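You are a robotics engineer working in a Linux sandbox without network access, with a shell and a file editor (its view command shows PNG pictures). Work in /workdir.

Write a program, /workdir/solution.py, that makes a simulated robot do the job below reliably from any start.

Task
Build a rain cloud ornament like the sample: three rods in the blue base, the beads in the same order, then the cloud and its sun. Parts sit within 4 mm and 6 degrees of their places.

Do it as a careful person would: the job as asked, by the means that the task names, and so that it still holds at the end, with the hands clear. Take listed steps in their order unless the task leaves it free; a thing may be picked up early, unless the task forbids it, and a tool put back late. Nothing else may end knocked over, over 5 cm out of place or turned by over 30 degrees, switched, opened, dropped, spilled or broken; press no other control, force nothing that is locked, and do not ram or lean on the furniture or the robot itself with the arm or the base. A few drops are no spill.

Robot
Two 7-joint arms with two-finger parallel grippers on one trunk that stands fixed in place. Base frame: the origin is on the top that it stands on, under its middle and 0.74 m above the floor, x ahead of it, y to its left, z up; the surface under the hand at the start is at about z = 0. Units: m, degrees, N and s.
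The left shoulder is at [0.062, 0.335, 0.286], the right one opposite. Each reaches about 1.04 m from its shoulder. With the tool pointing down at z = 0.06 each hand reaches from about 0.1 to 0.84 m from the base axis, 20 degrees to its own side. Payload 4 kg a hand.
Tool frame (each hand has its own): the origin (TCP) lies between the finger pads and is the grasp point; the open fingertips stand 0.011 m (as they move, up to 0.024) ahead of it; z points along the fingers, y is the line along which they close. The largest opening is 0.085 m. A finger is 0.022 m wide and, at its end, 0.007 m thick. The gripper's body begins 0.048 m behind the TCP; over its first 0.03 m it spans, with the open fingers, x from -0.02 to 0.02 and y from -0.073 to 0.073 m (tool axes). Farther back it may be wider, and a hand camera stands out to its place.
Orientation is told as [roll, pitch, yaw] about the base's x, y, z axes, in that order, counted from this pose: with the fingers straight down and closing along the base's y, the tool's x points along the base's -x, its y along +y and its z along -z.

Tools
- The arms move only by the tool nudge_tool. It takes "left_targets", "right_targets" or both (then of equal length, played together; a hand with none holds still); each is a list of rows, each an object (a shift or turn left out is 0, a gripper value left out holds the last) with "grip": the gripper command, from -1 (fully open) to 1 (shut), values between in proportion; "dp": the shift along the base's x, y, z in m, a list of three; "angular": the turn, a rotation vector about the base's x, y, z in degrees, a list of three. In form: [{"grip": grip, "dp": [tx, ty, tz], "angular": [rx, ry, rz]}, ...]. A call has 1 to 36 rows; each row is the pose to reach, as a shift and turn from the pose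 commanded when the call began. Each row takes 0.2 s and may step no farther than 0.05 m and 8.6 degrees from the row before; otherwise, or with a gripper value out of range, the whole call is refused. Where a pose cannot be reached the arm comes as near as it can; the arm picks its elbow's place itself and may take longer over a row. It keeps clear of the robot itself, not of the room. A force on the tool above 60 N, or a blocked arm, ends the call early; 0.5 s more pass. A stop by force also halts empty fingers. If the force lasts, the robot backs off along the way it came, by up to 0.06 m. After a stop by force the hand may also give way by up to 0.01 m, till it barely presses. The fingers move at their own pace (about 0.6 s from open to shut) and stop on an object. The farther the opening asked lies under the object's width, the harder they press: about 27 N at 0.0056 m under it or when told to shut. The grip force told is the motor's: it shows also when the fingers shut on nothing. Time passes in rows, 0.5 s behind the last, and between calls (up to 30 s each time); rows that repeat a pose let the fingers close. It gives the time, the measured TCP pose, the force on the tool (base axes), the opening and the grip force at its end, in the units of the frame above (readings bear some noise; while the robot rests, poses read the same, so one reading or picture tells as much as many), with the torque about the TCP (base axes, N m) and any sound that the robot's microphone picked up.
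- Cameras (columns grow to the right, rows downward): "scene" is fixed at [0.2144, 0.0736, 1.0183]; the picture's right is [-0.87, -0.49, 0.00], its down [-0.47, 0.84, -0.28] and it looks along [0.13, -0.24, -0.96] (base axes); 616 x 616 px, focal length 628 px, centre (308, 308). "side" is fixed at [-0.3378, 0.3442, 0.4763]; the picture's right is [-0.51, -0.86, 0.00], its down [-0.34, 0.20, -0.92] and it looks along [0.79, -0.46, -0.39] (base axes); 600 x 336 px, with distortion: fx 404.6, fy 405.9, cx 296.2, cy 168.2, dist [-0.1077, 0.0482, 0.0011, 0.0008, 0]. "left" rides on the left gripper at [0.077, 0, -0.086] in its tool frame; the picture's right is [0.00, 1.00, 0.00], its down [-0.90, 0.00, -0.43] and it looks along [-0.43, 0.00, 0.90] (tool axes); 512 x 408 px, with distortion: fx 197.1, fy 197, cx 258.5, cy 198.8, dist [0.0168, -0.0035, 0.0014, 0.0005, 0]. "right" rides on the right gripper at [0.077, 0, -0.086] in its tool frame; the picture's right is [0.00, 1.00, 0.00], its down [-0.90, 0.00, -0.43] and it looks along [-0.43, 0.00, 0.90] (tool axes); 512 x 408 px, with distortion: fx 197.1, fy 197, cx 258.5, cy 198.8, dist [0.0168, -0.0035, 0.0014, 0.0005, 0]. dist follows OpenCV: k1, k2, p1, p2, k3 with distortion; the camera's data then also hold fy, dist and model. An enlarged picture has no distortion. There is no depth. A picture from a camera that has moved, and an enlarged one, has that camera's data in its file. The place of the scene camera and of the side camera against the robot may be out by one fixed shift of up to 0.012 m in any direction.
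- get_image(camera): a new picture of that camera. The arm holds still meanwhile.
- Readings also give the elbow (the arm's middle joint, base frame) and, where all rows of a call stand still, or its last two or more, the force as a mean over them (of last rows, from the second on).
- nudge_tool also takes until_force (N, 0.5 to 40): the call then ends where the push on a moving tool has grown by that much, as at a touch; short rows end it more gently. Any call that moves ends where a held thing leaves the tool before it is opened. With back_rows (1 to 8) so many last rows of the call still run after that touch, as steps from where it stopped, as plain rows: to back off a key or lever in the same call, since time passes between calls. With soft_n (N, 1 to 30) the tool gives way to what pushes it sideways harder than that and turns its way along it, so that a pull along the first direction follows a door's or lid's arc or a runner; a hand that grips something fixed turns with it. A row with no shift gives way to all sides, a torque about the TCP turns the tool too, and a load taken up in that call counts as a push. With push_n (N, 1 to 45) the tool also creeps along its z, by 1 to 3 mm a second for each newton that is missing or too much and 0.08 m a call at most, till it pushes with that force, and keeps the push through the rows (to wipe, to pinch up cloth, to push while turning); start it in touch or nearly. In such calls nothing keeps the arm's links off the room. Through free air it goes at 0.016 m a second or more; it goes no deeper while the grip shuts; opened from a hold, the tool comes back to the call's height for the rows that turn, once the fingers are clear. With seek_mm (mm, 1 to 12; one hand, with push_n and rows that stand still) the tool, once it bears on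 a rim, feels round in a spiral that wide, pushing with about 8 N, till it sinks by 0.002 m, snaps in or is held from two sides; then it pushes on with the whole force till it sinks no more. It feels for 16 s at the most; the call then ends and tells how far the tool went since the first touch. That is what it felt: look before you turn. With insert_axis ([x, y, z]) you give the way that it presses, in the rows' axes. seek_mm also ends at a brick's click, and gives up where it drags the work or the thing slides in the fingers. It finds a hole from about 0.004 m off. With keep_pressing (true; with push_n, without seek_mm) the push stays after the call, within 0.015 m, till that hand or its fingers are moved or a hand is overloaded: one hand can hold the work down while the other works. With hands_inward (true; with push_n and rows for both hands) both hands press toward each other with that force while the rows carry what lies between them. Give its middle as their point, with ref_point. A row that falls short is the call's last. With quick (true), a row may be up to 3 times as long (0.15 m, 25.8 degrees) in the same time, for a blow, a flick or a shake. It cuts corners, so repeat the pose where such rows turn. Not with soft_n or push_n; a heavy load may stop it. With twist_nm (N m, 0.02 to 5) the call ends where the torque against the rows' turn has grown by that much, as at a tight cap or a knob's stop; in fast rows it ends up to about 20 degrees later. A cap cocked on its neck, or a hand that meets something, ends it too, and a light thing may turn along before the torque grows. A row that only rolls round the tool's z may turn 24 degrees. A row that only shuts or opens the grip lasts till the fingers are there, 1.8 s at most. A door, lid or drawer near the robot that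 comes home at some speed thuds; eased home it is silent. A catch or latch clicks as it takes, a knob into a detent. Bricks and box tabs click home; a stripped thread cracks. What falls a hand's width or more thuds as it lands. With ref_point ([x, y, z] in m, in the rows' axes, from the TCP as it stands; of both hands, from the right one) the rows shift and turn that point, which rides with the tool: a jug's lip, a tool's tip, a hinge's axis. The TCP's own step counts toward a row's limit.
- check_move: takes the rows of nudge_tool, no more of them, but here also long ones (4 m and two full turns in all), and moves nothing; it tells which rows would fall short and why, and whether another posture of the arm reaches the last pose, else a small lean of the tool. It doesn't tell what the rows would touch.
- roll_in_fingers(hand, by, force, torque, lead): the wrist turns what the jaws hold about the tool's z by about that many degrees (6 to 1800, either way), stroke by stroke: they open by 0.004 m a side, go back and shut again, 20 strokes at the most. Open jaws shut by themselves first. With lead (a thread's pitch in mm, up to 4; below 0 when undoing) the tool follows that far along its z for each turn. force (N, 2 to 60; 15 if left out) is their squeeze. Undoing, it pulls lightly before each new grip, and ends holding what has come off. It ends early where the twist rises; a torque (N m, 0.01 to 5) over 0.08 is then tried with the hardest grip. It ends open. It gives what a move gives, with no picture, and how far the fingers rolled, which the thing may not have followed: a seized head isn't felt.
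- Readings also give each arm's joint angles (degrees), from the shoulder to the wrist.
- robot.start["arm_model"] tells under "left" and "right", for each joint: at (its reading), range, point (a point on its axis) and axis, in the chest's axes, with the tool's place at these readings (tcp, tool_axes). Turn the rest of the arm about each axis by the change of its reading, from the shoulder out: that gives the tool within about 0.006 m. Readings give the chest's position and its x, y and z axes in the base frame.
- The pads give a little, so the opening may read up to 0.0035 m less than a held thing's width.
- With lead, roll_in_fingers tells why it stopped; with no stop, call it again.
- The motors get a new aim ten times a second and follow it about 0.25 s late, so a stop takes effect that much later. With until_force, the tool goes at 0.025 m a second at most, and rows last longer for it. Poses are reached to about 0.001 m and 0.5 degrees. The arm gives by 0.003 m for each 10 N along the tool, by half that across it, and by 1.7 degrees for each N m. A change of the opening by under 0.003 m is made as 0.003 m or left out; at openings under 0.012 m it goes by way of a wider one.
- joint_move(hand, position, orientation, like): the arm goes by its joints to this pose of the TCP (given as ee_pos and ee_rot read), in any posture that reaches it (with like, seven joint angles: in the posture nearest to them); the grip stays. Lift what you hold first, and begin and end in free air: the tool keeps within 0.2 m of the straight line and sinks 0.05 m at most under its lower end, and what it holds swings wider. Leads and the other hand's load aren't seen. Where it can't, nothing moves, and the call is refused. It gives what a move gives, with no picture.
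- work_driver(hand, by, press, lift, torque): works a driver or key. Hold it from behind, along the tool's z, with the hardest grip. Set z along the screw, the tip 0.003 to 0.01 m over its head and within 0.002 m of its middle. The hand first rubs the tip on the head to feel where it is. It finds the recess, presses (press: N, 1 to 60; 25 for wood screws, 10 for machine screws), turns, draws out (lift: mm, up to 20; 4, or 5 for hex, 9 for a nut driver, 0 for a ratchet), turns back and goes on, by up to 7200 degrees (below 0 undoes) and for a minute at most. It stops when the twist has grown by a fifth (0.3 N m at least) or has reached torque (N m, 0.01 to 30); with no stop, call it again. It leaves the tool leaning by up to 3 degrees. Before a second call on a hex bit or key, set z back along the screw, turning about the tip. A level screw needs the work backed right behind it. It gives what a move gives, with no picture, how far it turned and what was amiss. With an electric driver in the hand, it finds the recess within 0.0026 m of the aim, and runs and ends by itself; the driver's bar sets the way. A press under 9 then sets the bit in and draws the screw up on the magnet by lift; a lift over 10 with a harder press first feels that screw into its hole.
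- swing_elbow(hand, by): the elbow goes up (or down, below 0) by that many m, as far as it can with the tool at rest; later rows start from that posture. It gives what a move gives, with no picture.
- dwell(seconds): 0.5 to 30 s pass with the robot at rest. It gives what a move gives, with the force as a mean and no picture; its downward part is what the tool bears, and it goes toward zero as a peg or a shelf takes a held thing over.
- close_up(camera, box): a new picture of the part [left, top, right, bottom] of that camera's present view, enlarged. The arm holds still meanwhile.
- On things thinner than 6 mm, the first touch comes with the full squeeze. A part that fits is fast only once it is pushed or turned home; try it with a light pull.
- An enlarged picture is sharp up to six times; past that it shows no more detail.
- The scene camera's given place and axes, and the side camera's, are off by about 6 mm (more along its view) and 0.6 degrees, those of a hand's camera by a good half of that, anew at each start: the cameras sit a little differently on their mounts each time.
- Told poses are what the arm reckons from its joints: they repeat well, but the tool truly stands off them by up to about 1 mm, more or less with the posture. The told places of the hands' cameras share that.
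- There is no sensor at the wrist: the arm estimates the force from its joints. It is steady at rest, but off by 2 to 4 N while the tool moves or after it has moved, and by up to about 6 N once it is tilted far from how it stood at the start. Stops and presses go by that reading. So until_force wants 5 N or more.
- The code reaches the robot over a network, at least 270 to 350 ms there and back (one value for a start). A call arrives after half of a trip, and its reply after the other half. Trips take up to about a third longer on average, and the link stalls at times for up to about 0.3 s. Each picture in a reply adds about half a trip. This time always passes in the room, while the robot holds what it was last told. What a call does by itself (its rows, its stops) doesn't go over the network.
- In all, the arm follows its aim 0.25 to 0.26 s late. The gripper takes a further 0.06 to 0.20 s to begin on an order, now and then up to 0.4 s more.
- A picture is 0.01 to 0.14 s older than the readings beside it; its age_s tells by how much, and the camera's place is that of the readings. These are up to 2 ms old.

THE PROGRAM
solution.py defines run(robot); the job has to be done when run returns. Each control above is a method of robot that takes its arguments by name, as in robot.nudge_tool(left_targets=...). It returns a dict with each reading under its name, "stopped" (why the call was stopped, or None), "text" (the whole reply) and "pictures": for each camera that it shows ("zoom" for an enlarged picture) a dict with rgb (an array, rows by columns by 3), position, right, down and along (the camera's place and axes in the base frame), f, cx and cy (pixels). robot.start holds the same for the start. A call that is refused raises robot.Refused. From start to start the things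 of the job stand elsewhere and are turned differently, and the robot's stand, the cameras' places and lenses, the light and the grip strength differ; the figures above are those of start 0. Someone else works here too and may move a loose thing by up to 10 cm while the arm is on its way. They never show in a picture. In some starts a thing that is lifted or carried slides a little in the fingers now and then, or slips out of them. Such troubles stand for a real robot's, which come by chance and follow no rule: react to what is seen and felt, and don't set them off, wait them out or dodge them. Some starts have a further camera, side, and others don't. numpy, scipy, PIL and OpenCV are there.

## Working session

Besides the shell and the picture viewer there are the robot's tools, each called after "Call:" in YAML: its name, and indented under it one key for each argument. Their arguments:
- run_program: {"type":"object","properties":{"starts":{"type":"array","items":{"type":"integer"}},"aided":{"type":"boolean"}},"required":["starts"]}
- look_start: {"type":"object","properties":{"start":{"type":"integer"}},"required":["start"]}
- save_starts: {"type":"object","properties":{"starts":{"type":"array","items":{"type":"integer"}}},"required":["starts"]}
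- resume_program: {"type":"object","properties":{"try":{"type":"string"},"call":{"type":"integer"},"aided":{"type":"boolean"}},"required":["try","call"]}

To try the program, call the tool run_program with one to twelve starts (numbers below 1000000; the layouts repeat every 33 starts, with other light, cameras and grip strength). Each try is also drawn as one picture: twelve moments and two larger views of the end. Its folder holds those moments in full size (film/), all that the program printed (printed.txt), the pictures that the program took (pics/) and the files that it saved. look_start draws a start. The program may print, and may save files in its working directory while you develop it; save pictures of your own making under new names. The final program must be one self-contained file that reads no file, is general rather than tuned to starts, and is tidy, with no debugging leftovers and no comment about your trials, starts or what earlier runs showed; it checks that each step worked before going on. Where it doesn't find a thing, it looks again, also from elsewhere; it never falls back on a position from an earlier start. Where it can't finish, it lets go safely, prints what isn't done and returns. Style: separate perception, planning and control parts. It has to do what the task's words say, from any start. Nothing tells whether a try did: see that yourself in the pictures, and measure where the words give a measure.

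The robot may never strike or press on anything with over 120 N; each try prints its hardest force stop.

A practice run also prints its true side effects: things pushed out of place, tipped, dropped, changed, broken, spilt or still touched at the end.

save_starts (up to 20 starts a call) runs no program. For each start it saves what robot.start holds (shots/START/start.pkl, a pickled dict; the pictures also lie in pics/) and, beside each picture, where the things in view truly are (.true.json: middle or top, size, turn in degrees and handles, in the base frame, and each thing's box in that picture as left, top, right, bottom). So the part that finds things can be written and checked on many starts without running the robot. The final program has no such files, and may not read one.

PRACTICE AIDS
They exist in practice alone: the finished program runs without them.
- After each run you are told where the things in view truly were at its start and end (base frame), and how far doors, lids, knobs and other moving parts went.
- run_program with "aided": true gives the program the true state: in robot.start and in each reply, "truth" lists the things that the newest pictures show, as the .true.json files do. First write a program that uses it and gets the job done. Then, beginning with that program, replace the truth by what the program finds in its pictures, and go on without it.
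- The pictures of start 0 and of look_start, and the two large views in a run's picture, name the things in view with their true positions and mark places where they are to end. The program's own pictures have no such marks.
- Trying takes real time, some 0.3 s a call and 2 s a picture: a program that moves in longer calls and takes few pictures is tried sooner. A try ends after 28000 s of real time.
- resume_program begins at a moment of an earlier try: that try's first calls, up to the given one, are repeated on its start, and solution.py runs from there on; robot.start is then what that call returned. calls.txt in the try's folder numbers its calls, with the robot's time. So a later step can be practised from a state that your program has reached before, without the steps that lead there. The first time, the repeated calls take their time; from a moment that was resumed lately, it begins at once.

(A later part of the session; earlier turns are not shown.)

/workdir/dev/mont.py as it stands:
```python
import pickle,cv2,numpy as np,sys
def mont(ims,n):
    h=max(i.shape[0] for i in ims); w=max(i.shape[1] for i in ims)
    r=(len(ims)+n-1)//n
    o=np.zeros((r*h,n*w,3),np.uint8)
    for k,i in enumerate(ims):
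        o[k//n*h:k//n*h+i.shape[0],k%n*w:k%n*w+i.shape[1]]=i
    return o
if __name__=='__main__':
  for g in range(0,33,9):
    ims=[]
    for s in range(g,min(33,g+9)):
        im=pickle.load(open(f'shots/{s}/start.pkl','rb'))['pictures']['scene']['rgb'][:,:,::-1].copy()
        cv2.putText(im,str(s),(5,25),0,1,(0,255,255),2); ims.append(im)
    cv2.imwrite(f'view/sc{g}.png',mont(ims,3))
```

```bash
cd /workdir && cat src/12_scene.py
```

```text
def colours(tones):
    """Which of these tones are blue, teal, warm (wood, brass or yellow) or plain grey."""
    red, green, blue = np.moveaxis(tones, -1, 0)
    cool = np.maximum(green, blue) - red > 0.27
    return {"blue": cool & (blue - green > 0.1), "teal": cool & (blue - green <= 0.1),
            "warm": red - blue > 0.19, "grey": ~cool & (red - blue < 0.09) & (red < np.log(245))}


def colour_cast(views):
    """The tint of the grey table, as the commonest tint of the least warm pixels."""
    tones = np.log(np.vstack([view.rgb[::6, ::6].reshape(-1, 3) for view in views]) + 8)
    tints = tones - tones[:, 1:2]
    warmth = tints[:, 0] - tints[:, 2]
    cast = np.zeros(3)
    for window in (0.2, 0.12, 0.08, 0.06):
        cast = np.median(tints[np.abs(warmth - (cast[0] - cast[2])) < window], axis=0)
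    return cast


CELL = 4 * MM
PLAN = np.dstack(np.meshgrid(np.arange(-0.32, 1.0, CELL), np.arange(-1.0, 0.9, CELL), 0.0))


def plan_share(views, colour, height):
    """For each cell of the table plan at a height, the share of its views that see this colour."""
    votes, seen = np.zeros((2, *PLAN.shape[:2]), np.float32)
    for view in views:
        framed = view.frames(PLAN + height * UP, 1)
        votes += framed & colours(view.tones(PLAN + height * UP))[colour]
        seen += framed
    return votes / np.maximum(seen, 1)


def open_table(views):
    """Points that span the wide grey areas in the views: table, and therefore free of walls."""
    margin = 0.05
    core = ndimage.distance_transform_edt(plan_share(views, "grey", 0.0) > 0.4) * CELL > margin
    labels = ndimage.label(core)[0]
    core &= np.bincount(labels.ravel())[labels] > 150
    if not core.any():
        return np.empty((0, 2))
    return (cv2.convexHull(np.float32(PLAN[core][:, :2])) + circle(0, 0, margin, 24)).reshape(-1, 2)


def outline(points):
    """The sides of the convex area around points, each as its normal and distance."""
    corners = cv2.approxPolyDP(cv2.convexHull(np.float32(points)), 0.004, True)[:, 0]
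    normals = unit(np.roll(corners, -1, axis=0) - corners)[:, ::-1] * [1, -1]
    return np.c_[normals, (normals * corners).sum(axis=1)]


def peaks(scores, floor, spacing):
    """The cells of the local maxima above a floor, best first."""
    cells = np.argwhere((scores > floor) & (scores >= ndimage.maximum_filter(scores, 2 * spacing + 1)))
    kept = []
    for cell in sorted(map(tuple, cells), key=lambda cell: -scores[cell]):
        if all(np.abs(np.subtract(cell, other)).max() > spacing for other in kept):
            kept.append(cell)
    return kept


def patches(share, half_sizes, count):
    """The likeliest poses on the table of a rectangle that stands out in a plan of one colour."""
    span = int(length(np.array(half_sizes)) / CELL) + 5
    offsets = np.dstack(np.meshgrid(*[np.arange(-span, span + 1) * CELL] * 2))
    yaws, scores = np.arange(0, 180, 7.5), []
    for yaw in yaws:
        beyond = (np.abs(offsets @ turn(z=yaw)[:2, :2]) - half_sizes).max(axis=2)
        inside, around = beyond <= 0, (beyond > CELL) & (beyond < 4 * CELL)
        scores.append(cv2.filter2D(share, -1, inside / inside.sum() - around / around.sum()))
    best = np.argmax(scores, axis=0)
    return [shift(*PLAN[cell]) @ turn(z=yaws[best[cell]]) for cell in peaks(np.max(scores, axis=0), 0.2, 6)[:count]]


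def bead_colour(pose, views):
    """The colour that most of a bead's flanks show."""
    votes = {"white": 0.0, "blue": 0.0, "teal": 0.0}
    middle = place(pose, (0, 0, 13 * MM))
    for view in views:
        ring = middle + circle(0, 0, 6 * MM, 16) @ view.pose[:3, :2].T
        seen = colours(view.tones(ring[None])[0])
        seen["white"] = ~seen["blue"] & ~seen["teal"]
        for colour in votes:
            votes[colour] += (seen[colour] & view.shows(ring)).sum()
    return max(votes, key=votes.get)


def lettered_side(pose, views):
    """-1 or 1 for the long side of a base that bears the lettering; 0 where the views don't tell."""
    evidence = 0.0
    for side, view in itertools.product((-1, 1), views):
        face = place(pose, (grid((50, 5), 1, np.eye(3)[::2]) + (0, side * 36, 15)) * MM)
        squareness = side * unit(view.pose[:3, 3] - face.mean(axis=0)) @ pose[:3, 1]
        if squareness > 0.25 and view.shows(face).all():
            red = view.tones(face[None])[0, :, 0]
            low, high = np.percentile(red, (15, 85))
            evidence += side * squareness * np.clip((high - low - 0.4) / 0.15, -1, 1)
    return int(np.sign(evidence)) if abs(evidence) > 0.2 else 0


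def bead_poses(centre, floor, yaw_step):
    """A bead upright, upside down and on its side in every direction, with its middle over a point."""
    foot = shift(centre[0], centre[1], floor)
    return [foot, foot @ shift(z=BEAD_HEIGHT) @ turn(x=180)] + [
        foot @ shift(z=12 * MM) @ turn(z=yaw) @ turn(y=106) @ shift(z=-12.5 * MM) for yaw in range(0, 360, yaw_step)]


def locate_bead(centre, floor, views, reach, step):
    upright, inverted, *lying = bead_poses(centre, floor, 20)
    standing = Freedom((50, 50, 1), (1, 1, 0.1))
    matches = [locate(SHAPES["bead"], guesses, views, freedom, reach, step) for guesses, freedom in
               (([upright], standing), ([inverted], standing), (lying, Freedom((50, 50, 1), (6, 6, 20))))]
    return max(zip(matches, (0.04, -0.04, 0)), key=lambda pair: pair[0].quality + pair[1])[0]


def locate_held(load, view):
    """The match, in the tool frame, of a held thing that may have slid or turned between the pads."""
    pivot = shift(z=0.012)
    down = unit(-view.tool[2, :3] * (1, 0, 1) + (0, 0, 1e-3))
    reach, turns = {"bead": (8, 15), "rod": (18, 3), "cloud": (12, 9), "sun": (12, 9)}[load.kind]
    guesses = [view.tool @ shift(*(down * reach * 0.6 * MM)) @ pivot @ turn(y=angle) @ inverse(pivot) @ load.pose
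               for angle in np.linspace(-turns, turns, 7)]
    squareness = 5 if load.kind == "bead" else 0.5
    freedom = Freedom((20, 1, 20), (squareness, turns / 3, squareness), view.tool @ pivot)
    axes = np.array([down, np.cross(down, (0, 1, 0))]) @ view.tool[:3, :3].T
    match = locate(SHAPES[load.kind], guesses, [view], freedom, (reach * MM, 5 * MM), 0.7 * MM, axes)
    match.pose = inverse(view.tool) @ match.pose
    return match


class Scene:
    """What is known of the table: its things, the robot's fixed parts and the room's outline."""

    # Colour, height and half sizes (mm) by which each large thing shows in the table plan.
    PATCHES = {"sample": ("blue", 60, (75, 36)), "base": ("blue", 22, (75, 36)), "holder": ("warm", 18, (85, 65)),
               "board": ("warm", 9, (75, 75)), "cloud": ("warm", 42, (62, 6))}
    COUNTS = {"sample": 1, "base": 1, "holder": 1, "board": 1, "cloud": 1, "sun": 1, "rod": 3, "bead": 9}

    def __init__(self, fixed, open_points):
        self.fixed, self.things, self.open_points = fixed, [], open_points

    def all(self, *kinds):
        return [thing for thing in self.things if thing.kind in kinds]

    def one(self, kind):
        return next(iter(self.all(kind)), None)

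    def loose(self, kind, colour=None):
        return [thing for thing in self.all(kind) if thing.seat is None and colour in (None, thing.colour)]

    def add(self, thing):
        self.things.append(thing)
        self.widen(place(thing.pose, SHAPES[thing.kind].edges[::5, 0])[:, :2])

    def update(self, thing, pose):
        thing.pose = pose
        for part in self.things if thing.kind == "base" else ():
            if part.seat is not None:
                part.pose = pose @ part.seat

    def widen(self, points):
        self.open_points = cv2.convexHull(np.float32(np.r_[self.open_points, points]))[:, 0]

    def room(self, without=(), extra=(), leeway=0.0):
        solids = thing_solids([thing for thing in self.things if thing not in without])
        return Room(self.fixed + solids + list(extra), outline(self.open_points) + (0, 0, leeway))

    def floor(self, points):
        """The height of what a loose thing would rest on at each point."""
        height = np.zeros(np.shape(points)[:-1])
        for pose, half, rounding in thing_solids(self.all("board", "holder", "base")):
            if not rounding:
                over = (np.abs(place(inverse(pose), points))[..., :2] < half[:2]).all(axis=-1)
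                height = np.maximum(height, over * (pose[2, 3] + half[2]))
        return height

    def in_sight(self, point, view, without=()):
        """Whether a point is in a view with nothing known in front of it."""
        sight = np.linspace(point, view.pose[:3, 3], 80)[None]
        return view.shows(point[None])[0] and self.room(without, leeway=1).gaps(sight, 0.0)[0] > 2 * MM

    def round_spots(self, views):
        """The middles of whatever looks like a bead and is nothing known, likeliest first."""
        cells = np.dstack(np.meshgrid(*[np.arange(PLAN[0, 0, k], PLAN[-1, -1, k], CELL / 2) for k in (0, 1)], 0.0))
        cells[..., 2] = self.floor(cells) + 12 * MM
        on_table = np.ones(cells.shape[:2], bool)
        for *normal, distance in outline(self.open_points):
            on_table &= cells[..., :2] @ normal < distance + 0.15
        roundness = np.zeros(cells.shape[:2])
        for view in views:
            framed = view.frames(cells) & on_table
            roundness[framed] = np.maximum(roundness[framed], ball_scores(view, cells[framed], 12.4 * MM))
        spots = [cells[cell] for cell in peaks(roundness, 0.42, 4)[:60]]
        return [spot for spot in spots if any(self.in_sight(spot, view) for view in views)]

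    def large_spots(self, kind, views):
        """Rough matches for a large thing that stands on the table, best first."""
        colour, height, half_sizes = self.PATCHES[kind]
        matches = []
        for patch in patches(plan_share(views, colour, height * MM), np.multiply(half_sizes, MM), 4):
            if any(self.in_sight(place(patch, (0, 0, height * MM)), view, self.fitted()) for view in views):
                guesses = [patch @ turn(z=flip + yaw) for flip in (0, 180) for yaw in np.arange(-9, 10, 3)]
                matches.append(locate(SHAPES[kind], guesses, views, RESTING, 0.021, 3 * MM))
        return sorted((match for match in matches if match.quality > 0.4), key=lambda match: -match.quality)

    def fitted(self):
        return [thing for thing in self.things if thing.seat is not None]


def ball_scores(view, centres, radius):
    """How well the outline of a ball at each centre lies on the edges of a view."""
    if not len(centres):
        return np.zeros(0)
    sight = unit(centres - view.pose[:3, 3])
    down = unit(np.cross(sight, view.pose[:3, 0]))
    right = np.cross(down, sight)
    field, scores = view.spread_edges(1.7), np.zeros(len(centres))
    for x, y in circle(0, 0, 1, 14):
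        pixels = np.clip(np.rint(view.project(centres + radius * (x * right + y * down))), 0, view.size - 1).astype(int)
        scores += field[pixels[:, 1], pixels[:, 0]] @ (x * x - y * y, 2 * x * y)
    return scores / 14


def calibrate(view):
    """Sets a camera's seat on its hand from a view of the open fingers; tells whether that worked."""
    camera = view.pose
    view.fingers = view.fingers[:0]
    guesses = [shift(*(camera[:3, 2] * depth)) @ view.tool for depth in np.arange(-14, 15, 2) * MM]
    match = locate(SHAPES["fingers"], guesses, [view], Freedom((5, 5, 7), (0.5, 0.5, 0.5), camera),
                   0.012, 0.8 * MM, camera[:3, :2].T)
    if match.quality > 0.6:
        view.camera.mount = inverse(match.pose) @ camera
    return match.quality > 0.6
```

```bash
cd /workdir && cat src/20_planning.py
```

```text
# ======================================================================================
# Planning
# ======================================================================================


class Arm:
    """Kinematics of one arm, in the posture with the elbow straight above its reach."""

    LOW = np.array([-170, -100, -175, 12, -150, 12, -163])
    HIGH = np.array([170, 120, 175, 142, 150, 112, 163])

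    def __init__(self, model, chest):
        points = np.array(model["point"]) + chest
        self.side = -np.sign(model["axis"][0][2])
        self.shoulder = np.array([*points[0, :2], points[1, 2]])
        self.links = length(np.diff([*points[1::2], np.add(model["tcp"], chest)], axis=0))

    def chain(self, joints):
        """Elbows, wrists and tool poses for rows of joint angles."""
        q = np.atleast_2d(joints) * [-self.side, 1, self.side, 1, self.side, 1, self.side]
        upper = Rotation.from_euler("ZY", q[:, :2], degrees=True).as_matrix()
        fore = upper @ Rotation.from_euler("ZY", q[:, 2:4], degrees=True).as_matrix()
        tool = fore @ Rotation.from_euler("ZYZ", q[:, 4:] + [0, 0, 180], degrees=True).as_matrix()
        elbows = self.shoulder + self.links[0] * upper[:, :, 2]
        wrists = elbows + self.links[1] * fore[:, :, 2]
        poses = np.tile(np.eye(4), (len(q), 1, 1))
        poses[:, :3, :3] = tool
        poses[:, :3, 3] = wrists + self.links[2] * tool[:, :, 2]
        return elbows, wrists, poses

    def joints(self, poses):
        """Rows of joint angles for tool poses; out of reach, the elbow comes out straight."""
        poses = np.reshape(poses, (-1, 4, 4))
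        upper, fore, hand = self.links
        wrist = poses[:, :3, 3] - hand * poses[:, :3, 2] - self.shoulder
        pan = np.arctan2(wrist[:, 1], wrist[:, 0])
        cosine = (length(wrist) ** 2 - upper ** 2 - fore ** 2) / (2 * upper * fore)
        bend = np.arccos(np.clip(cosine, -1, 1))
        stoop = (np.arctan2(length(wrist[:, :2]), wrist[:, 2])
                 - np.arctan2(fore * np.sin(bend), upper + fore * np.cos(bend)))
        forearm = Rotation.from_euler("ZY", np.c_[pan, stoop + bend]).as_matrix()
        rest = forearm.transpose(0, 2, 1) @ poses[:, :3, :3] * [-1, -1, 1]
        return np.degrees(np.c_[-self.side * pan, stoop, 0 * pan, bend,
                                self.side * np.arctan2(rest[:, 1, 2], rest[:, 0, 2]),
                                np.arccos(np.clip(rest[:, 2, 2], -1, 1)),
                                self.side * np.arctan2(rest[:, 2, 1], -rest[:, 2, 0])])

    def slack(self, joints):
        """Degrees left to the nearest joint limit, for each row."""
        return np.minimum(joints - self.LOW, self.HIGH - joints).min(axis=-1)


def fingertip_reach(opening):
    """How far the fingertips stand ahead of the TCP: they swing on a link as they close."""
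    return np.sqrt(0.0575 ** 2 - (opening / 2 - 0.0057) ** 2) - 0.033


def hand_balls(opening):
    """The hand and wrist as balls (x, y, z, radius) in the tool frame."""
    half, tip = opening / 2 / MM, fingertip_reach(opening) / MM
    side = [(x, half + 3.5, tip - 3.7 - 6 * k, 3.7) for x in (-7.5, -2.5, 2.5, 7.5) for k in range(6)]
    side += [(x, half + y, tip - 0.5, 0.6) for x in (-10.5, 10.5) for y in (0.5, 6.5)]
    side += [(0, half + 7.5, tip - 13 - 7 * k, 7.5) for k in range(5)]
    for x in (-1, 1):
        side += list(np.linspace((5 * x, half + 25, tip - 51, 10), (5 * x, 53 + 0.3 * half, -74, 10), 6))
        side += list(np.linspace((12 * x, half + 6, tip - 64, 8), (12 * x, 14, -80, 8), 5))
        side += [(6 * x, half + 11, tip - 48, 10), (3 * x, 6, -60, 12), (3 * x, 18, -62, 12)]
    side += [(0, 24, -86, 21), (60, 24, -155, 26)]
    ring = np.radians(np.arange(15, 180, 30))
    side += [(26 * np.cos(a), 26 * np.sin(a), -112, 13) for a in ring]
    middle = [(-43, 0, -97, 21), (-43, 0, -112, 21), (81, 0, -100, 21), (55, 0, -118, 12), (0, 0, -140, 40)]
    middle += [(0, 0, z, 46) for z in range(-175, -320, -28)]
    return np.vstack([side, np.multiply(side, [1, -1, 1, 1]), middle]) * MM


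def thing_balls(kind, pose):
    """A carried thing as balls, in the frame in which its pose is given."""
    balls = []
    for middle, half, rounding in SOLIDS[kind]:
        core = np.array(half) - min(half)
        spans = [np.linspace(-h, h, int(h / 4) + 1 + (h > 0)) for h in core]
        points = place(pose, (np.array(list(itertools.product(*spans))) + middle) * MM)
        balls.append(np.c_[points, np.full(len(points), (rounding + min(half)) * MM)])
    return np.vstack(balls)


def thing_solids(things):
    return [(thing.pose @ shift(*np.multiply(middle, MM)), np.multiply(half, MM), rounding * MM)
            for thing in things for middle, half, rounding in SOLIDS[thing.kind]]


def capsule(start, end, radius):
    way = np.subtract(end, start)
    pose = shift(*(start + way / 2)) @ turn(z=bearing(way)) @ turn(y=angle_between(way, UP))
    return pose, np.array([0, 0, length(way) / 2]), radius


def column_solid(arm):
    return capsule(arm.shoulder * [1, 1, 0], arm.shoulder, 0.07)


def arm_solids(arm, joints):
    (elbow,), (wrist,), (tool,) = arm.chain(joints)
    return [capsule(arm.shoulder, elbow, 0.08), capsule(elbow, wrist, 0.075),
            capsule(wrist, place(tool, (0, 0, -0.12)), 0.07),
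            (tool @ shift(0.022, 0, -0.08), np.array([0.06, 0.055, 0.085]), 0.04)]


MAST_SOLIDS = [capsule(np.array([-0.01, 0, 0.1]), np.array([-0.15, 0, 0.9]), 0.03),
               (shift(0, 0, 0.02), np.array([0.005, 0.005, 0.02]), 0.042),
               (shift(-0.025, 0, 0.09), np.array([0.09, 0.022, 0.008]), 0.01)]


class Room:
    """What an arm has to keep clear of: rounded boxes, and walls as (normal, distance)."""

    def __init__(self, solids, walls):
        self.frames = np.array([inverse(pose)[:3] for pose, _, _ in solids], np.float32)
        self.halves = np.array([half for _, half, _ in solids], np.float32)
        self.roundings = np.array([rounding for _, _, rounding in solids], np.float32)
        self.walls = np.array(walls, np.float32)

    def admit(self, points, radii, gap):
        """Moves the walls out where these balls are nearer to them than gap."""
        extent = (points[..., :2] @ self.walls[:, :2].T + radii[:, None]).max(axis=(0, 1))
        self.walls[:, 2] = np.maximum(self.walls[:, 2], extent + gap)

    def gaps(self, points, radii):
        """For each set of balls (sets x balls x 3), the least distance to anything."""
        flat = points.reshape(-1, 3).T.astype(np.float32)
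        nearest = (self.walls[:, 2:] - self.walls[:, :2] @ flat[:2]).min(axis=0)
        for frame, half, rounding in zip(self.frames, self.halves, self.roundings):
            beyond = np.maximum(np.abs(frame[:, :3] @ flat + frame[:, 3:]) - half[:, None], 0)
            nearest = np.minimum(nearest, np.sqrt(np.einsum("ij,ij->j", beyond, beyond)) - rounding)
        return (nearest.reshape(points.shape[:2]) - radii).min(axis=1)


class Space:
    """The poses and paths that are open to one arm, with its hand and load given as balls."""

    TRAVEL_GAP = 0.025

    def __init__(self, arm, balls, room):
        self.arm, self.balls, self.room = arm, balls, room

    def behind_fingers(self):
        """The same space for all of the arm but its fingers."""
        return Space(self.arm, self.balls[self.balls[:, 2] < -0.05], self.room)

    def body(self, joints):
        """The middles, for each row of joint angles, and the radii of the balls of hand and limbs."""
        elbows, wrists, poses = self.arm.chain(joints)
        points = np.concatenate([self.balls[:, :3] @ poses[:, :3, :3].transpose(0, 2, 1) + poses[:, None, :3, 3],
                                 np.linspace((self.arm.shoulder + elbows) / 2, elbows, 5, axis=1),
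                                 np.linspace(elbows, wrists, 8, axis=1)], axis=1)
        return points, np.r_[self.balls[:, 3], np.full(13, 0.055)]

    def gaps(self, joints):
        """The least distance of arm, hand and load to anything, for rows of joint angles."""
        points, radii = self.body(joints)
        table = (points[:, :, 2] - radii).min(axis=1)
        from_column = points[:, :len(self.balls)] - self.arm.shoulder
        from_column[:, :, 2] = np.maximum(from_column[:, :, 2], 0)
        column = (length(from_column) - self.balls[:, 3]).min(axis=1) - 0.07
        return np.minimum.reduce([self.room.gaps(points, radii), table, column])


class Route:
    """Finds joint waypoints between two postures; near either end it may be as tight as it is there."""

    def __init__(self, space, start, end):
        self.space, self.arm, self.start, self.end = space, space.arm, start, end
        ends = np.array([start, end])
        space.room.admit(*space.body(ends), Space.TRAVEL_GAP + 0.002)
        self.end_points, self.end_gaps = self.arm.chain(ends)[2][:, :3, 3], space.gaps(ends)

    def _free(self, start, end):
        count = int((np.abs(end - start) * [1, 1, 1, 1, 0.5, 0.5, 0.2]).max() / 1.2) + 2
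        joints = np.linspace(start, end, count)
        distances = length(self.arm.chain(joints)[2][:, None, :3, 3] - self.end_points)
        needed = np.minimum((self.end_gaps - 0.003 + 0.15 * distances).min(axis=1), Space.TRAVEL_GAP)
        return (self.space.gaps(joints) >= needed).all()

    def _lifted(self, joints, height):
        """These joints with the tool raised to a height, and drawn in as far as that needs."""
        pose = self.arm.chain(joints)[2][0]
        pose[2, 3] = max(pose[2, 3], height)
        inward = unit((self.arm.shoulder - pose[:3, 3]) * [1, 1, 0])
        options = self.arm.joints([shift(*(inward * way)) @ pose for way in (0, 0.05, -0.05, 0.1, -0.1, 0.2)])
        usable = (self.arm.slack(options) >= min(0, self.arm.slack(joints))) & (np.abs(options - joints).max(axis=1) < 120)
        return options[usable][0] if usable.any() else joints

    def find(self):
        """The waypoints, or None."""
        start, end = self.start, self.end
        for height in (0.0, 0.12, 0.2, 0.26, 0.32, 0.38, 0.44):
            way = [start, self._lifted(start, height), self._lifted(end, height), end]
            if all(self._free(a, b) for a, b in zip(way, way[1:])):
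                return self._shortened(way)
        way = self._explore(start, end)
        return way and self._shortened(way)

    def _explore(self, start, end):
        """Grows a tree of free moves from either end until the two can be joined."""
        random = np.random.default_rng(0)
        trees = [[[start]], [[end]]]
        for attempt in range(1200):
            tree, other = trees[attempt % 2], trees[1 - attempt % 2]
            branch = tree[random.integers(len(tree))]
            node = np.clip(branch[-1] + random.normal(0, [20, 12, 0, 12, 20, 20, 50]) * random.random(),
                           self.arm.LOW, self.arm.HIGH)
            node = self._lifted(node, random.uniform(0.0, 0.45))
            if not self._free(branch[-1], node):
                continue
            tree.append(branch + [node])
            partner = min(other, key=lambda way: length((way[-1] - node)[:6]))
            if self._free(node, partner[-1]):
                way = tree[-1] + partner[::-1]
                return way[::-1] if attempt % 2 else way
        return None

    def _shortened(self, way):
        kept, at = [way[0]], 0
        while at < len(way) - 1:
            at = next(k for k in range(len(way) - 1, at, -1)
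                      if k == at + 1 or self._free(way[at], way[k]))
            kept.append(way[at])
        return kept


@dataclass
class Hold:
    """A way to hold a thing: its pose in the tool frame, and its width between the pads."""
    pose: np.ndarray
    width: float
    cost: float


def pinch(frame, tilt, width, cost, inset, aside=0.0):
    """The hold from above a frame of the thing, across its y, with the camera tilted up by tilt."""
    tool = frame @ TOOL_DOWN @ turn(y=tilt) @ shift(-aside, 0, inset - fingertip_reach(width))
    return Hold(inverse(tool), width, cost)


def low_pinch(frame, tilt, width, cost, slant, depth, aside):
    """A pinch whose lowest corner reaches depth below the frame while the tool slants so much."""
    aside *= -np.clip(slant / 25, -1, 1)
    inset = (depth - (11 * MM - abs(aside)) * abs(np.sin(np.radians(slant)))) / np.cos(np.radians(slant))
    return pinch(frame, tilt, width, cost, inset, aside)


def holds(thing):
    """The ways in which a thing, as it stands or lies, may be taken."""
    if thing.kind == "bead":
        belly = shift(z=BEAD_BELLY)
        if thing.lean < 30:
            return [low_pinch(belly, tilt, 25 * MM, cost, tilt, 7.3 * MM, 2.5 * MM)
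                    for tilt, cost in ((12, 0), (0, 0), (24, 1), (-12, 0.7), (-24, 2), (34, 3))]
        return [low_pinch(belly, tilt, 25 * MM, 0, np.sign(tilt) * (abs(tilt) - thing.lean), 10.3 * MM, 2.5 * MM)
                for tilt in (64, 58, 52, 46, -52, -58, -64)]
    if thing.kind == "rod":
        return [pinch(shift(z=112 * MM), tilt, 6 * MM, abs(tilt) / 12, 16 * MM) for tilt in (0, 10, -10, 20, -20)]
    if thing.kind == "cloud":
        return [pinch(shift(-3 * MM, 0, 36 * MM) @ turn(z=yaw), tilt, 15 * MM, abs(tilt - 12) / 20, 14 * MM)
                for tilt in (12, 0, 24, -12) for yaw in (180, 0)]
    return [pinch(shift(z=44 * MM), tilt, 6 * MM, abs(tilt) / 12, 14 * MM) for tilt in (0, -10, 10, -20)]


def likenesses(kind):
    """The turns that leave a thing looking the same."""
    step = {"rod": 15, "bead": 15, "sun": 180, "cloud": 360}[kind]
    return np.array([turn(z=yaw) for yaw in range(0, 360, step)])


def effort(joints, other):
    """A small cost for the way between postures."""
    return np.abs(joints - other).max(axis=-1) / 150


def descent_costs(space, tools, rise, posture):
    """For each tool pose, how awkward it is to come straight down to it; infinite if impossible."""
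    heights = np.r_[0, np.linspace(6 * MM, max(rise, 6 * MM), int(rise / 0.02) + 2)]
    poses = np.array([shift(z=height) for height in heights]) @ tools[:, None]
    joints = space.arm.joints(poses).reshape(len(tools), len(heights), 7)
    slack = space.arm.slack(joints).min(axis=1)
    costs = np.full(len(tools), np.inf)
    usable = np.flatnonzero((slack > 0) & (np.ptp(joints, axis=1).max(axis=1) < 60))
    if len(usable):
        usable = usable[space.gaps(joints[usable, 0]) > 0.2 * MM]
    if len(usable):
        gaps = space.gaps(joints[usable, 1:].reshape(-1, 7)).reshape(len(usable), -1).min(axis=1)
        roomy = space.behind_fingers().gaps(joints[usable][:, [0, -1]].reshape(-1, 7)).reshape(-1, 2).min(axis=1)
        awkward = (6 * np.exp(-gaps / (2.5 * MM)) + 4 * np.exp(-roomy / (12 * MM)) + 3 * np.exp(-slack[usable] / 6)
                   + np.abs(joints[usable, 0, 6]) / 400 + effort(joints[usable, -1], posture))
        costs[usable] = np.where((gaps > 0.8 * MM) & (roomy > 3 * MM), awkward, np.inf)
    return costs


@dataclass
class Goal:
    """Poses at which a thing may be let go, all at one cost, and the height of the way in from above."""
    poses: np.ndarray
    cost: float
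    rise: float


@dataclass
class Transfer:
    cost: float
    thing: Thing
    hold: Hold
    opening: float
    pick: np.ndarray


RELEASE_GAP = 8 * MM
PICK_RISE = 0.065


def plan_put(arm, room, hold, goals, posture):
    """The cost of the best way to bring a held thing to one of its goals, and its pose there."""
    space = Space(arm, hand_balls(hold.width + RELEASE_GAP), room)
    best = np.inf, None
    for goal in goals:
        if goal.cost < best[0] - 0.7:
            costs = goal.cost + descent_costs(space, goal.poses @ inverse(hold.pose), goal.rise, posture)
            best = min(best, (costs.min(), goal.poses[costs.argmin()]), key=lambda option: option[0])
    return best


def plan_transfer(arm, room, thing, goals, posture):
    """The best way for an arm to take a thing so that it can bring it to a goal, or None."""
    best = None
    for hold in holds(thing):
        if best and hold.cost > best.cost - 1:
            continue
        tools = thing.pose @ likenesses(thing.kind) @ inverse(hold.pose)
        picks = []
        for spare, penalty in ((16 * MM, 0), (9 * MM, 0.7), (4 * MM, 2.5)):
            costs = penalty + descent_costs(Space(arm, hand_balls(hold.width + spare), room), tools, PICK_RISE, posture)
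            costs += np.abs(tools[:, 2, 1]) * 6
            picks.append((costs.min(), hold.width + spare, tools[costs.argmin()]))
        pick_cost, opening, pick = min(picks, key=lambda option: option[0])
        if np.isfinite(pick_cost):
            cost = hold.cost + pick_cost + plan_put(arm, room, hold, goals, arm.joints(pick)[0])[0]
            if cost < (best.cost if best else np.inf):
                best = Transfer(cost, thing, hold, opening, pick)
    return best


@dataclass(eq=False)
class Seat:
    """A part's place in the ornament: its pose in the base's frame, and how far it slides in."""
    kind: str
    colour: str
    pose: np.ndarray
    entry: float

    HOVER = 14 * MM

    def goals(self, base):
        """A bead may be let go on its rod above its place where the hand can't follow it down."""
        lifts = np.array([0, 4, 12, 20, 30, 40, 48] if self.kind == "bead" else [0]) * MM
        return [Goal(raised(base @ self.pose, lift) @ likenesses(self.kind), lift / 0.03, self.entry + self.HOVER - lift)
                for lift in lifts if lift == 0 or lift < self.entry - 0.03]

    def __str__(self):
        return f"{self.colour} {self.kind}".strip()


def plan_seats(order):
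    """All seats in the order of work, given the beads' colours rod by rod from the bottom up."""
    rods = (1, 0, 2)
    seats = [Seat("rod", "", shift(*HOLES[rod]) @ shift(z=-HOLE_DEPTH), HOLE_DEPTH) for rod in rods]
    seats += [Seat("bead", order[rod][level], bead_seat(rod, level), ROD_TOP - bead_seat(rod, level)[2, 3])
              for rod in rods for level in range(3)]
    return seats + [Seat("cloud", "", CLOUD_SEAT, POCKET_DEPTH), Seat("sun", "", CLOUD_SEAT @ SUN_IN_CLOUD, SLOT_DEPTH)]


def free_spots(room, arms, count):
    """Poses on the table with the most room around them, well within reach of both arms."""
    cells = PLAN[::4, ::4]
    gaps = room.gaps(cells.reshape(-1, 1, 3) + 0.01 * UP, 0.0).reshape(cells.shape[:2])
    reaches = np.array([length((cells - arm.shoulder)[..., :2]) for arm in arms])
    scores = np.minimum(gaps, 0.09) - 0.15 * np.abs(reaches - 0.45).max(axis=0)
    return [shift(*cells[cell]) for cell in peaks(np.where(gaps > 0.04, scores, -1), -0.5, 4)[:count]]


def standing_goals(spots):
    """A bead on its foot at any of the spots; it may lean a little, for it rights itself."""
    return [Goal(np.vstack([spot @ shift(z=lift * MM) @ likenesses("bead") @ turn(y=lean) for spot in spots]),
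                 lift / 3 + abs(lean) / 12, PICK_RISE)
            for lift, lean in itertools.product((1, 3, 6, 9), (0, 12, -12)) if lift > abs(lean) / 6]


def plan_look(space, posture, point, distance, azimuths, slant):
    """The cost and the joint angles of the best place from which the hand's camera sees a point.

    The camera stands off the vertical by about slant, toward about one of the azimuths.
    """
    options = list(itertools.product(azimuths, (0, -20, 20, -40, 40), (0, -12, 12), (1, 1.3, 1.7), range(0, 360, 45)))
    poses = np.array([shift(*point) @ turn(z=azimuth + swerve) @ turn(y=slant + nod) @ TOOL_DOWN @ turn(z=roll)
                      @ shift(-MOUNT[0, 3], 0, -MOUNT[2, 3] - distance * farther)
                      for azimuth, swerve, nod, farther, roll in options])
    joints = space.arm.joints(poses)
    costs = (np.abs(np.array(options)[:, 1:4]) @ [1 / 20, 1 / 12, 3]
             + effort(joints, posture) + np.exp(-space.arm.slack(joints) / 6))
    costs[space.arm.slack(joints) <= 0] = np.inf
    for index in np.argsort(costs)[:np.isfinite(costs).sum()]:
        eye = place(poses[index], MOUNT[:3, 3])
        sight = np.linspace(point + unit(eye - point) * 0.06, eye, 24)[None]
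        if space.room.gaps(sight, 0.0)[0] > 0.012 and space.gaps(joints[index])[0] > 0.03:
            return costs[index], joints[index]
    return np.inf, None


def high_posture(arm, inward, stoop=-5, bend=80, nod=0, roll=0):
    """Joint angles with the hand hanging high over the table, panned toward the other arm by inward."""
    return np.array([arm.side * np.sign(arm.shoulder[1]) * inward, stoop, 0, bend, 0, 180 - stoop - bend - nod, roll], float)
```

```bash
cd /workdir && cat src/30_control.py dev/wrap.py dev/data.py
```

```text
# ======================================================================================
# Control
# ======================================================================================

WIDE_OPEN = 0.085


class Hand:
    """One arm with its gripper and camera: sends the orders and keeps the newest readings."""

    def __init__(self, robot, name):
        self.robot, self.name = robot, name
        self.arm = Arm(robot.start["arm_model"][name], np.array(robot.start["chest position"]))
        self.camera = Camera(MOUNT, np.zeros(3))
        self.lens = robot.get_image(camera=name)["pictures"][name]
        self.load = None  # the thing that is held, with its pose in the tool frame
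        self._read(robot.start)
        self.aim = self.pose

    def _read(self, reply):
        self.pose = shift(*reply[f"{self.name}_ee_pos"])
        self.pose[:3, :3] = (Rotation.from_euler("xyz", reply[f"{self.name}_ee_rot"], degrees=True).as_matrix()
                             @ TOOL_DOWN[:3, :3])
        self.joints = np.array(reply[f"{self.name}_joint angles"])
        self.opening = reply[f"{self.name}_grip_width"]
        self.stopped = reply["stopped"]

    def follow(self, poses, opening=None, **options):
        """Plays poses as rows; tells whether they all ran without a stop."""
        for first in range(0, len(poses), 36):
            batch = poses[first:first + 36]
            rows = [{"dp": (pose[:3, 3] - self.aim[:3, 3]).tolist(), "angular": turn_between(self.aim, pose).tolist()}
                    for pose in batch]
            if opening is not None:
                rows[0]["grip"] = float(np.clip(1 - 2 * opening / WIDE_OPEN, -1, 1))
            self._read(self.robot.nudge_tool(**{f"{self.name}_targets": rows}, **options))
            if self.stopped or length(self.pose[:3, 3] - batch[-1][:3, 3]) > 6 * MM:
                self.aim = self.pose
                return False
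            self.aim = batch[-1]
        return True

    def move(self, pose, step=0.025, **options):
        return self.follow(straight_line(self.aim, pose, step), **options)

    def feel(self, pose, step=2 * MM):
        """Moves slowly and stops at a touch; tells whether it got there without one."""
        return self.move(pose, step, until_force=7)

    def grip(self, opening):
        self.follow([self.aim], opening)

    def posture(self):
        """The joint angles for the present pose with the elbow set upright."""
        joints = self.arm.joints(self.aim)[0]
        joints[6] += 360 * round((self.joints[4] + self.joints[6] - joints[4] - joints[6]) / 360)
        return joints

    def set_posture(self, joints):
        pose = self.arm.chain(joints)[2][0]
        angles = Rotation.from_matrix((pose @ TOOL_DOWN)[:3, :3]).as_euler("xyz", degrees=True)
        try:
            self._read(self.robot.joint_move(hand=self.name, position=pose[:3, 3].tolist(),
                                             orientation=angles.tolist(), like=joints.tolist()))
        except self.robot.Refused:
            count = int(np.abs(joints - self.posture()).max() / 5) + 2
            poses = [self.aim, *self.arm.chain(np.linspace(self.posture(), joints, count)[1:])[2]]
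            return self.follow([row for pair in zip(poses, poses[1:]) for row in straight_line(*pair)])
        self.aim = self.pose if self.stopped else pose
        return not self.stopped

    def travel(self, way):
        """Goes along joint waypoints, in legs over which the tool stays near the straight line."""
        for start, end in zip(way, way[1:]):
            for legs in itertools.count(int(np.abs(end - start).max() / 160) + 1):
                points = self.arm.chain(np.linspace(start, end, 2 * legs + 1))[2][:, :3, 3]
                bulges = points[1::2] - (points[:-1:2] + points[2::2]) / 2
                if length(bulges).max() < 0.12 and bulges[:, 2].min() > -0.03:
                    break
            if not all(self.set_posture(joints) for joints in np.linspace(start, end, legs + 1)[1:]):
                return False
        return True

    def view(self, box):
        """A view of a part of the camera's picture. Later moves count from the pose that it tells."""
        picture = self.robot.close_up(camera=self.name, box=[int(edge) for edge in box])["pictures"]["zoom"]
        view = View(picture, self.camera, self.opening, self.pose[:3, 3])
        note(hand=self.name, tcp=self.pose[:3, 3], opening=self.opening, mount=self.camera.mount, cast=self.camera.cast)  # DEV
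        self.aim = view.tool
        return view

    def view_of(self, points, margin):
        """A view enlarged to just hold some points and a margin around them."""
        local = place(inverse(self.pose @ self.camera.mount), np.reshape(points, (-1, 3)))
        scales = self.lens["f"] / np.maximum(local[:, 2:], 0.03)
        size = np.array(self.lens["rgb"].shape[1::-1])
        pixels = np.clip(local[:, :2] * scales + (self.lens["cx"], self.lens["cy"]), 0, size)
        low, high = (pixels - margin * scales).min(axis=0), (pixels + margin * scales).max(axis=0)
        half = np.clip(((high - low) / size).max(), 1 / 6, 1) * size / 2
        middle = np.clip((low + high) / 2, half, size - half)
        return self.view([*(middle - half), *(middle + half)])

    def panorama(self):
        """Two overlapping views of all that the camera sees beyond the fingers."""
        height, width = self.lens["rgb"].shape[:2]
        return [self.view([left * width, 0, (left + 0.53) * width, 0.53 * height]) for left in (0, 0.47)]


class Arms:
    """Moves either hand through the scene, the other arm making way."""

    def __init__(self, hands, scene):
        self.hands, self.scene = hands, scene

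    def other(self, hand):
        return self.hands[1 - self.hands.index(hand)]

    def room(self, hand, without=(), leeway=0.0, other_postures=()):
        other = self.other(hand).arm
        limbs = [solid for joints in other_postures for solid in arm_solids(other, joints)]
        return self.scene.room(without, [column_solid(other), *limbs], leeway)

    def space(self, hand, **options):
        balls = hand_balls(hand.opening)
        if hand.load:
            balls = np.vstack([balls, thing_balls(hand.load.kind, hand.load.pose)])
        return Space(hand.arm, balls, self.room(hand, **options))

    def draw_in(self, hand):
        """Brings a hand from where it starts up and toward its own shoulder, which no wall can bar."""
        outward = (hand.aim[:3, 3] - hand.arm.shoulder) * (1, 1, 0)
        above = raised(hand.aim, 0.04)
        high = shift(*(unit(outward) * min(0, 0.36 - length(outward)))) @ raised(hand.aim, 0.44 - hand.aim[2, 3])
        hand.follow(straight_line(hand.aim, above) + straight_line(above, high), WIDE_OPEN)
        hand.set_posture(np.clip(hand.posture(), Arm.LOW, Arm.HIGH))
        hand.travel([hand.posture(), np.r_[hand.posture()[0], high_posture(hand.arm, 0)[1:]]])

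    def make_way(self, idle, postures):
        """Parks the idle arm clear of postures of the other, unless it is clear already."""
        beside = Room([solid for joints in postures for solid in arm_solids(self.other(idle).arm, joints)], [(1, 0, 9)])
        space = self.space(idle)
        clearance = beside.gaps(*space.body(idle.joints))[0]
        if clearance > 0.09:
            return
        parks = np.array([high_posture(idle.arm, inward, *form) for inward in range(-105, 120, 15)
                          for form in ((-5, 80), (-8, 118), (-8, 50, 28))])
        parks = parks[space.gaps(parks) > 0.015]
        clearances = np.minimum(beside.gaps(*space.body(parks)), 0.25)
        for index in np.argsort(0.1 * effort(parks, idle.joints) - clearances)[:4]:
            if clearances[index] < clearance + 0.02 or self._travel(idle, parks[index]):
                return

    def _travel(self, hand, joints):
        way = Route(self.space(hand, other_postures=[self.other(hand).joints]), hand.posture(), joints).find()
        if not way: note('NO WAY', hand.name, hand.posture(), joints)  # DEV
        return bool(way) and hand.travel(way)

    def go(self, hand, joints):
        self.make_way(self.other(hand), np.linspace(hand.posture(), joints, 6)[1:])
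        if np.abs(hand.joints - joints).max() > 1 and not self._travel(hand, joints):
            raise Setback(f"the {hand.name} arm did not get through")

    def go_to(self, hand, pose):
        """Goes to a tool pose: in a straight line if it is close by."""
        if length(pose[:3, 3] - hand.aim[:3, 3]) > 0.02 or length(turn_between(hand.aim, pose)) > 8:
            self.go(hand, hand.arm.joints(pose)[0])
        elif not hand.move(pose):
            raise Setback(f"the {hand.name} hand was stopped")

    def withdraw(self, hand, height=0.2):
        """Lifts a hand straight up, as far toward a height as it is free to go."""
        space = self.space(hand, leeway=1, other_postures=[self.other(hand).joints])
        poses = straight_line(hand.aim, raised(hand.aim, max(height - hand.aim[2, 3], 0.0)), 0.02)
        joints = hand.arm.joints(poses)
        gaps = space.gaps(joints)
        free = (hand.arm.slack(joints) > -3) & (gaps >= min(gaps[0], 0.01) - MM)
        hand.follow(poses[:np.append(free, False).argmin()])


import pickle as _pickle, time as _time, traceback as _tb
class _Logged:
    def __init__(s, robot):
        s._r, s.start, s.Refused, s.calls, s.clock = robot, robot.start, robot.Refused, [], 0
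        s._add('start', {}, robot.start)
    def _add(s, name, args, reply):
        r = dict(reply)
        r['pictures'] = {k: {a: b for a, b in p.items() if a != 'rgb'} for k, p in (reply.get('pictures') or {}).items()}
        s.calls.append(dict(name=name, args=args, reply=r, notes=[])); s.last = reply; s.clock = reply.get('clock', s.clock)
    def __getattr__(s, name):
        def call(**args):
            try: reply = getattr(s._r, name)(**args)
            except s.Refused as e:
                s._add(name, args, {'refused': str(e)}); note('REFUSED', name, str(e)[:300]); raise
            s._add(name, args, reply)
            if reply.get('stopped'): note('stopped', name, reply['stopped'])
            return reply
        return call
_R = None
def note(*a, **data):
    if a:
        with open('notes.txt', 'a') as f: print(f'[{len(_R.calls)-1} t={_R.clock:.0f} cpu={_time.process_time():.0f}]', *a, file=f)
    if data: _R.calls[-1]['notes'].append(data)
_run = run
def run(robot):
    global _R
    np.set_printoptions(precision=1, suppress=True, linewidth=200)
    _R = _Logged(robot)
    try: _run(_R)
    except Exception: print(_tb.format_exc()[-900:]); note(_tb.format_exc())
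    finally: _pickle.dump(_R.calls, open('calls.pkl', 'wb'))
import pickle,glob,os,cv2,sys,numpy as np,importlib.util
sys.path.insert(0,'/workdir/dev')
from mont import mont
np.set_printoptions(precision=2,suppress=True,linewidth=200)
KN={'ornament base':'base','raindrop bead':'bead','brass rod':'rod','plywood cloud':'cloud','plywood sun':'sun','sample ornament':'sample','rod holder':'holder','bead board':'board'}
def pics(run,tags=None):
    d=f'/workdir/runs/{run}'; c=pickle.load(open(d+'/calls.pkl','rb'))
    fs=sorted((f for f in glob.glob(d+'/pics/*.png') if not os.path.basename(f).startswith('000')),key=lambda f:int(os.path.basename(f).split('_')[0]))
    out=[]; k=0
    for i,x in enumerate(c[1:],1):
        for name,p in x['reply'].get('pictures',{}).items():
            n={}
            for m in x['notes']: n.update(m)
            if k<len(fs) and (tags is None or n.get('tag') in tags or i in tags):
                p=dict(p,rgb=cv2.imread(fs[k])[:,:,::-1].copy()); out.append(dict(n,i=i,pic=p,truth=x['reply'].get('truth'),file=fs[k]))
            k+=1
    return out
def sheet(items,n,k=1,name='a'):
    ims=[]
    for e in items:
        im,lab=e if isinstance(e,tuple) else (e['pic']['rgb'],f"{e['i']} {e.get('tag','')}")
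        im=cv2.resize(np.ascontiguousarray(im[:,:,::-1]),None,fx=k,fy=k,interpolation=cv2.INTER_AREA); cv2.putText(im,lab,(4,14),0,0.45,(0,0,255),1); ims.append(im)
    cv2.imwrite(f'/workdir/view/{name}.png',mont(ims,n))
def src(*names):
    import types
    m=types.ModuleType('S'); sys.modules['S']=m
    for n in names or sorted(glob.glob('/workdir/src/*.py')):
        exec(compile(open(n).read(),n,'exec'),m.__dict__)
    return m
def overlay(S,view,items,k=1,raw=None):
    im=cv2.resize(np.clip(view.rgb if raw is None else raw,0,255).astype(np.uint8),None,fx=k,fy=k,interpolation=cv2.INTER_CUBIC)
    for shape,pose in items:
        p,d=S.visible_edges(shape,pose,view)
        if not len(p): continue
        px,n,db=S.drawn(view,pose,p,d); m,c=S.nearest_edges(view,px,n,db,2.5)
        for q,mm,cc in zip(px,m,c):
            cv2.circle(im,tuple(int(v) for v in ((q+.5)*k-.5)*8),8,(0,255,0) if cc>.5 and abs(mm)<1.5 else (255,0,0),-1,cv2.LINE_AA,3)
    return im
def tpose(S,t):
    c=t['centre']; return S.shift(c[0],c[1],t['foot_top_z'][0])@S.turn(z=t['yaw'])
def tru(e,kind): return [t for t in e['truth'] if KN[t['name']]==kind]
def refcam(S,s,h):
    x=pickle.load(open('/workdir/dev/mv.pkl','rb'))[s,h]; return S.Camera(S.MOUNT@S.shift(*x[:3]/1000)@S.turn(*x[3:6]),np.zeros(3))
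def rect(S,view,pose,u,v,ur,vr,res,step=10,outline=None):
    U,V=np.meshgrid(np.arange(ur[0],ur[1],res),np.arange(vr[1],vr[0],-res))
    im=S.pick_up(view.rgb,view.project(S.place(pose,(U[...,None]*np.array(u)+V[...,None]*np.array(v))/1000))).astype(np.uint8); g=im.copy()
    for a in range(int(np.ceil(ur[0]/step))*step,ur[1],step):
        x=int(round((a-ur[0])/res)); cv2.line(g,(x,0),(x,9999),(0,255,0),1)
        for i in(im,g): cv2.putText(i,str(a),(x+1,10),0,0.33,(255,0,0),1)
    for a in range(int(np.ceil(vr[0]/step))*step,vr[1],step):
        y=int(round((vr[1]-a)/res)); cv2.line(g,(0,y),(9999,y),(0,255,0),1)
        for i in(im,g): cv2.putText(i,str(a),(1,y-1),0,0.33,(255,0,0),1)
    im=cv2.addWeighted(im,0.78,g,0.22,0)
    if outline is not None:
        for p in outline: cv2.circle(im,(int((p[0]-ur[0])/res*8),int((vr[1]-p[1])/res*8)),8,(255,0,0),-1,cv2.LINE_AA,3)
    return im
def old(run,n):
    import json
    f=glob.glob(f'/workdir/runs/{run}/pics/{n:03d}_*.json')[0]; p=json.load(open(f)); p['rgb']=cv2.imread(f[:-4]+'png')[:,:,::-1].copy(); return p
```

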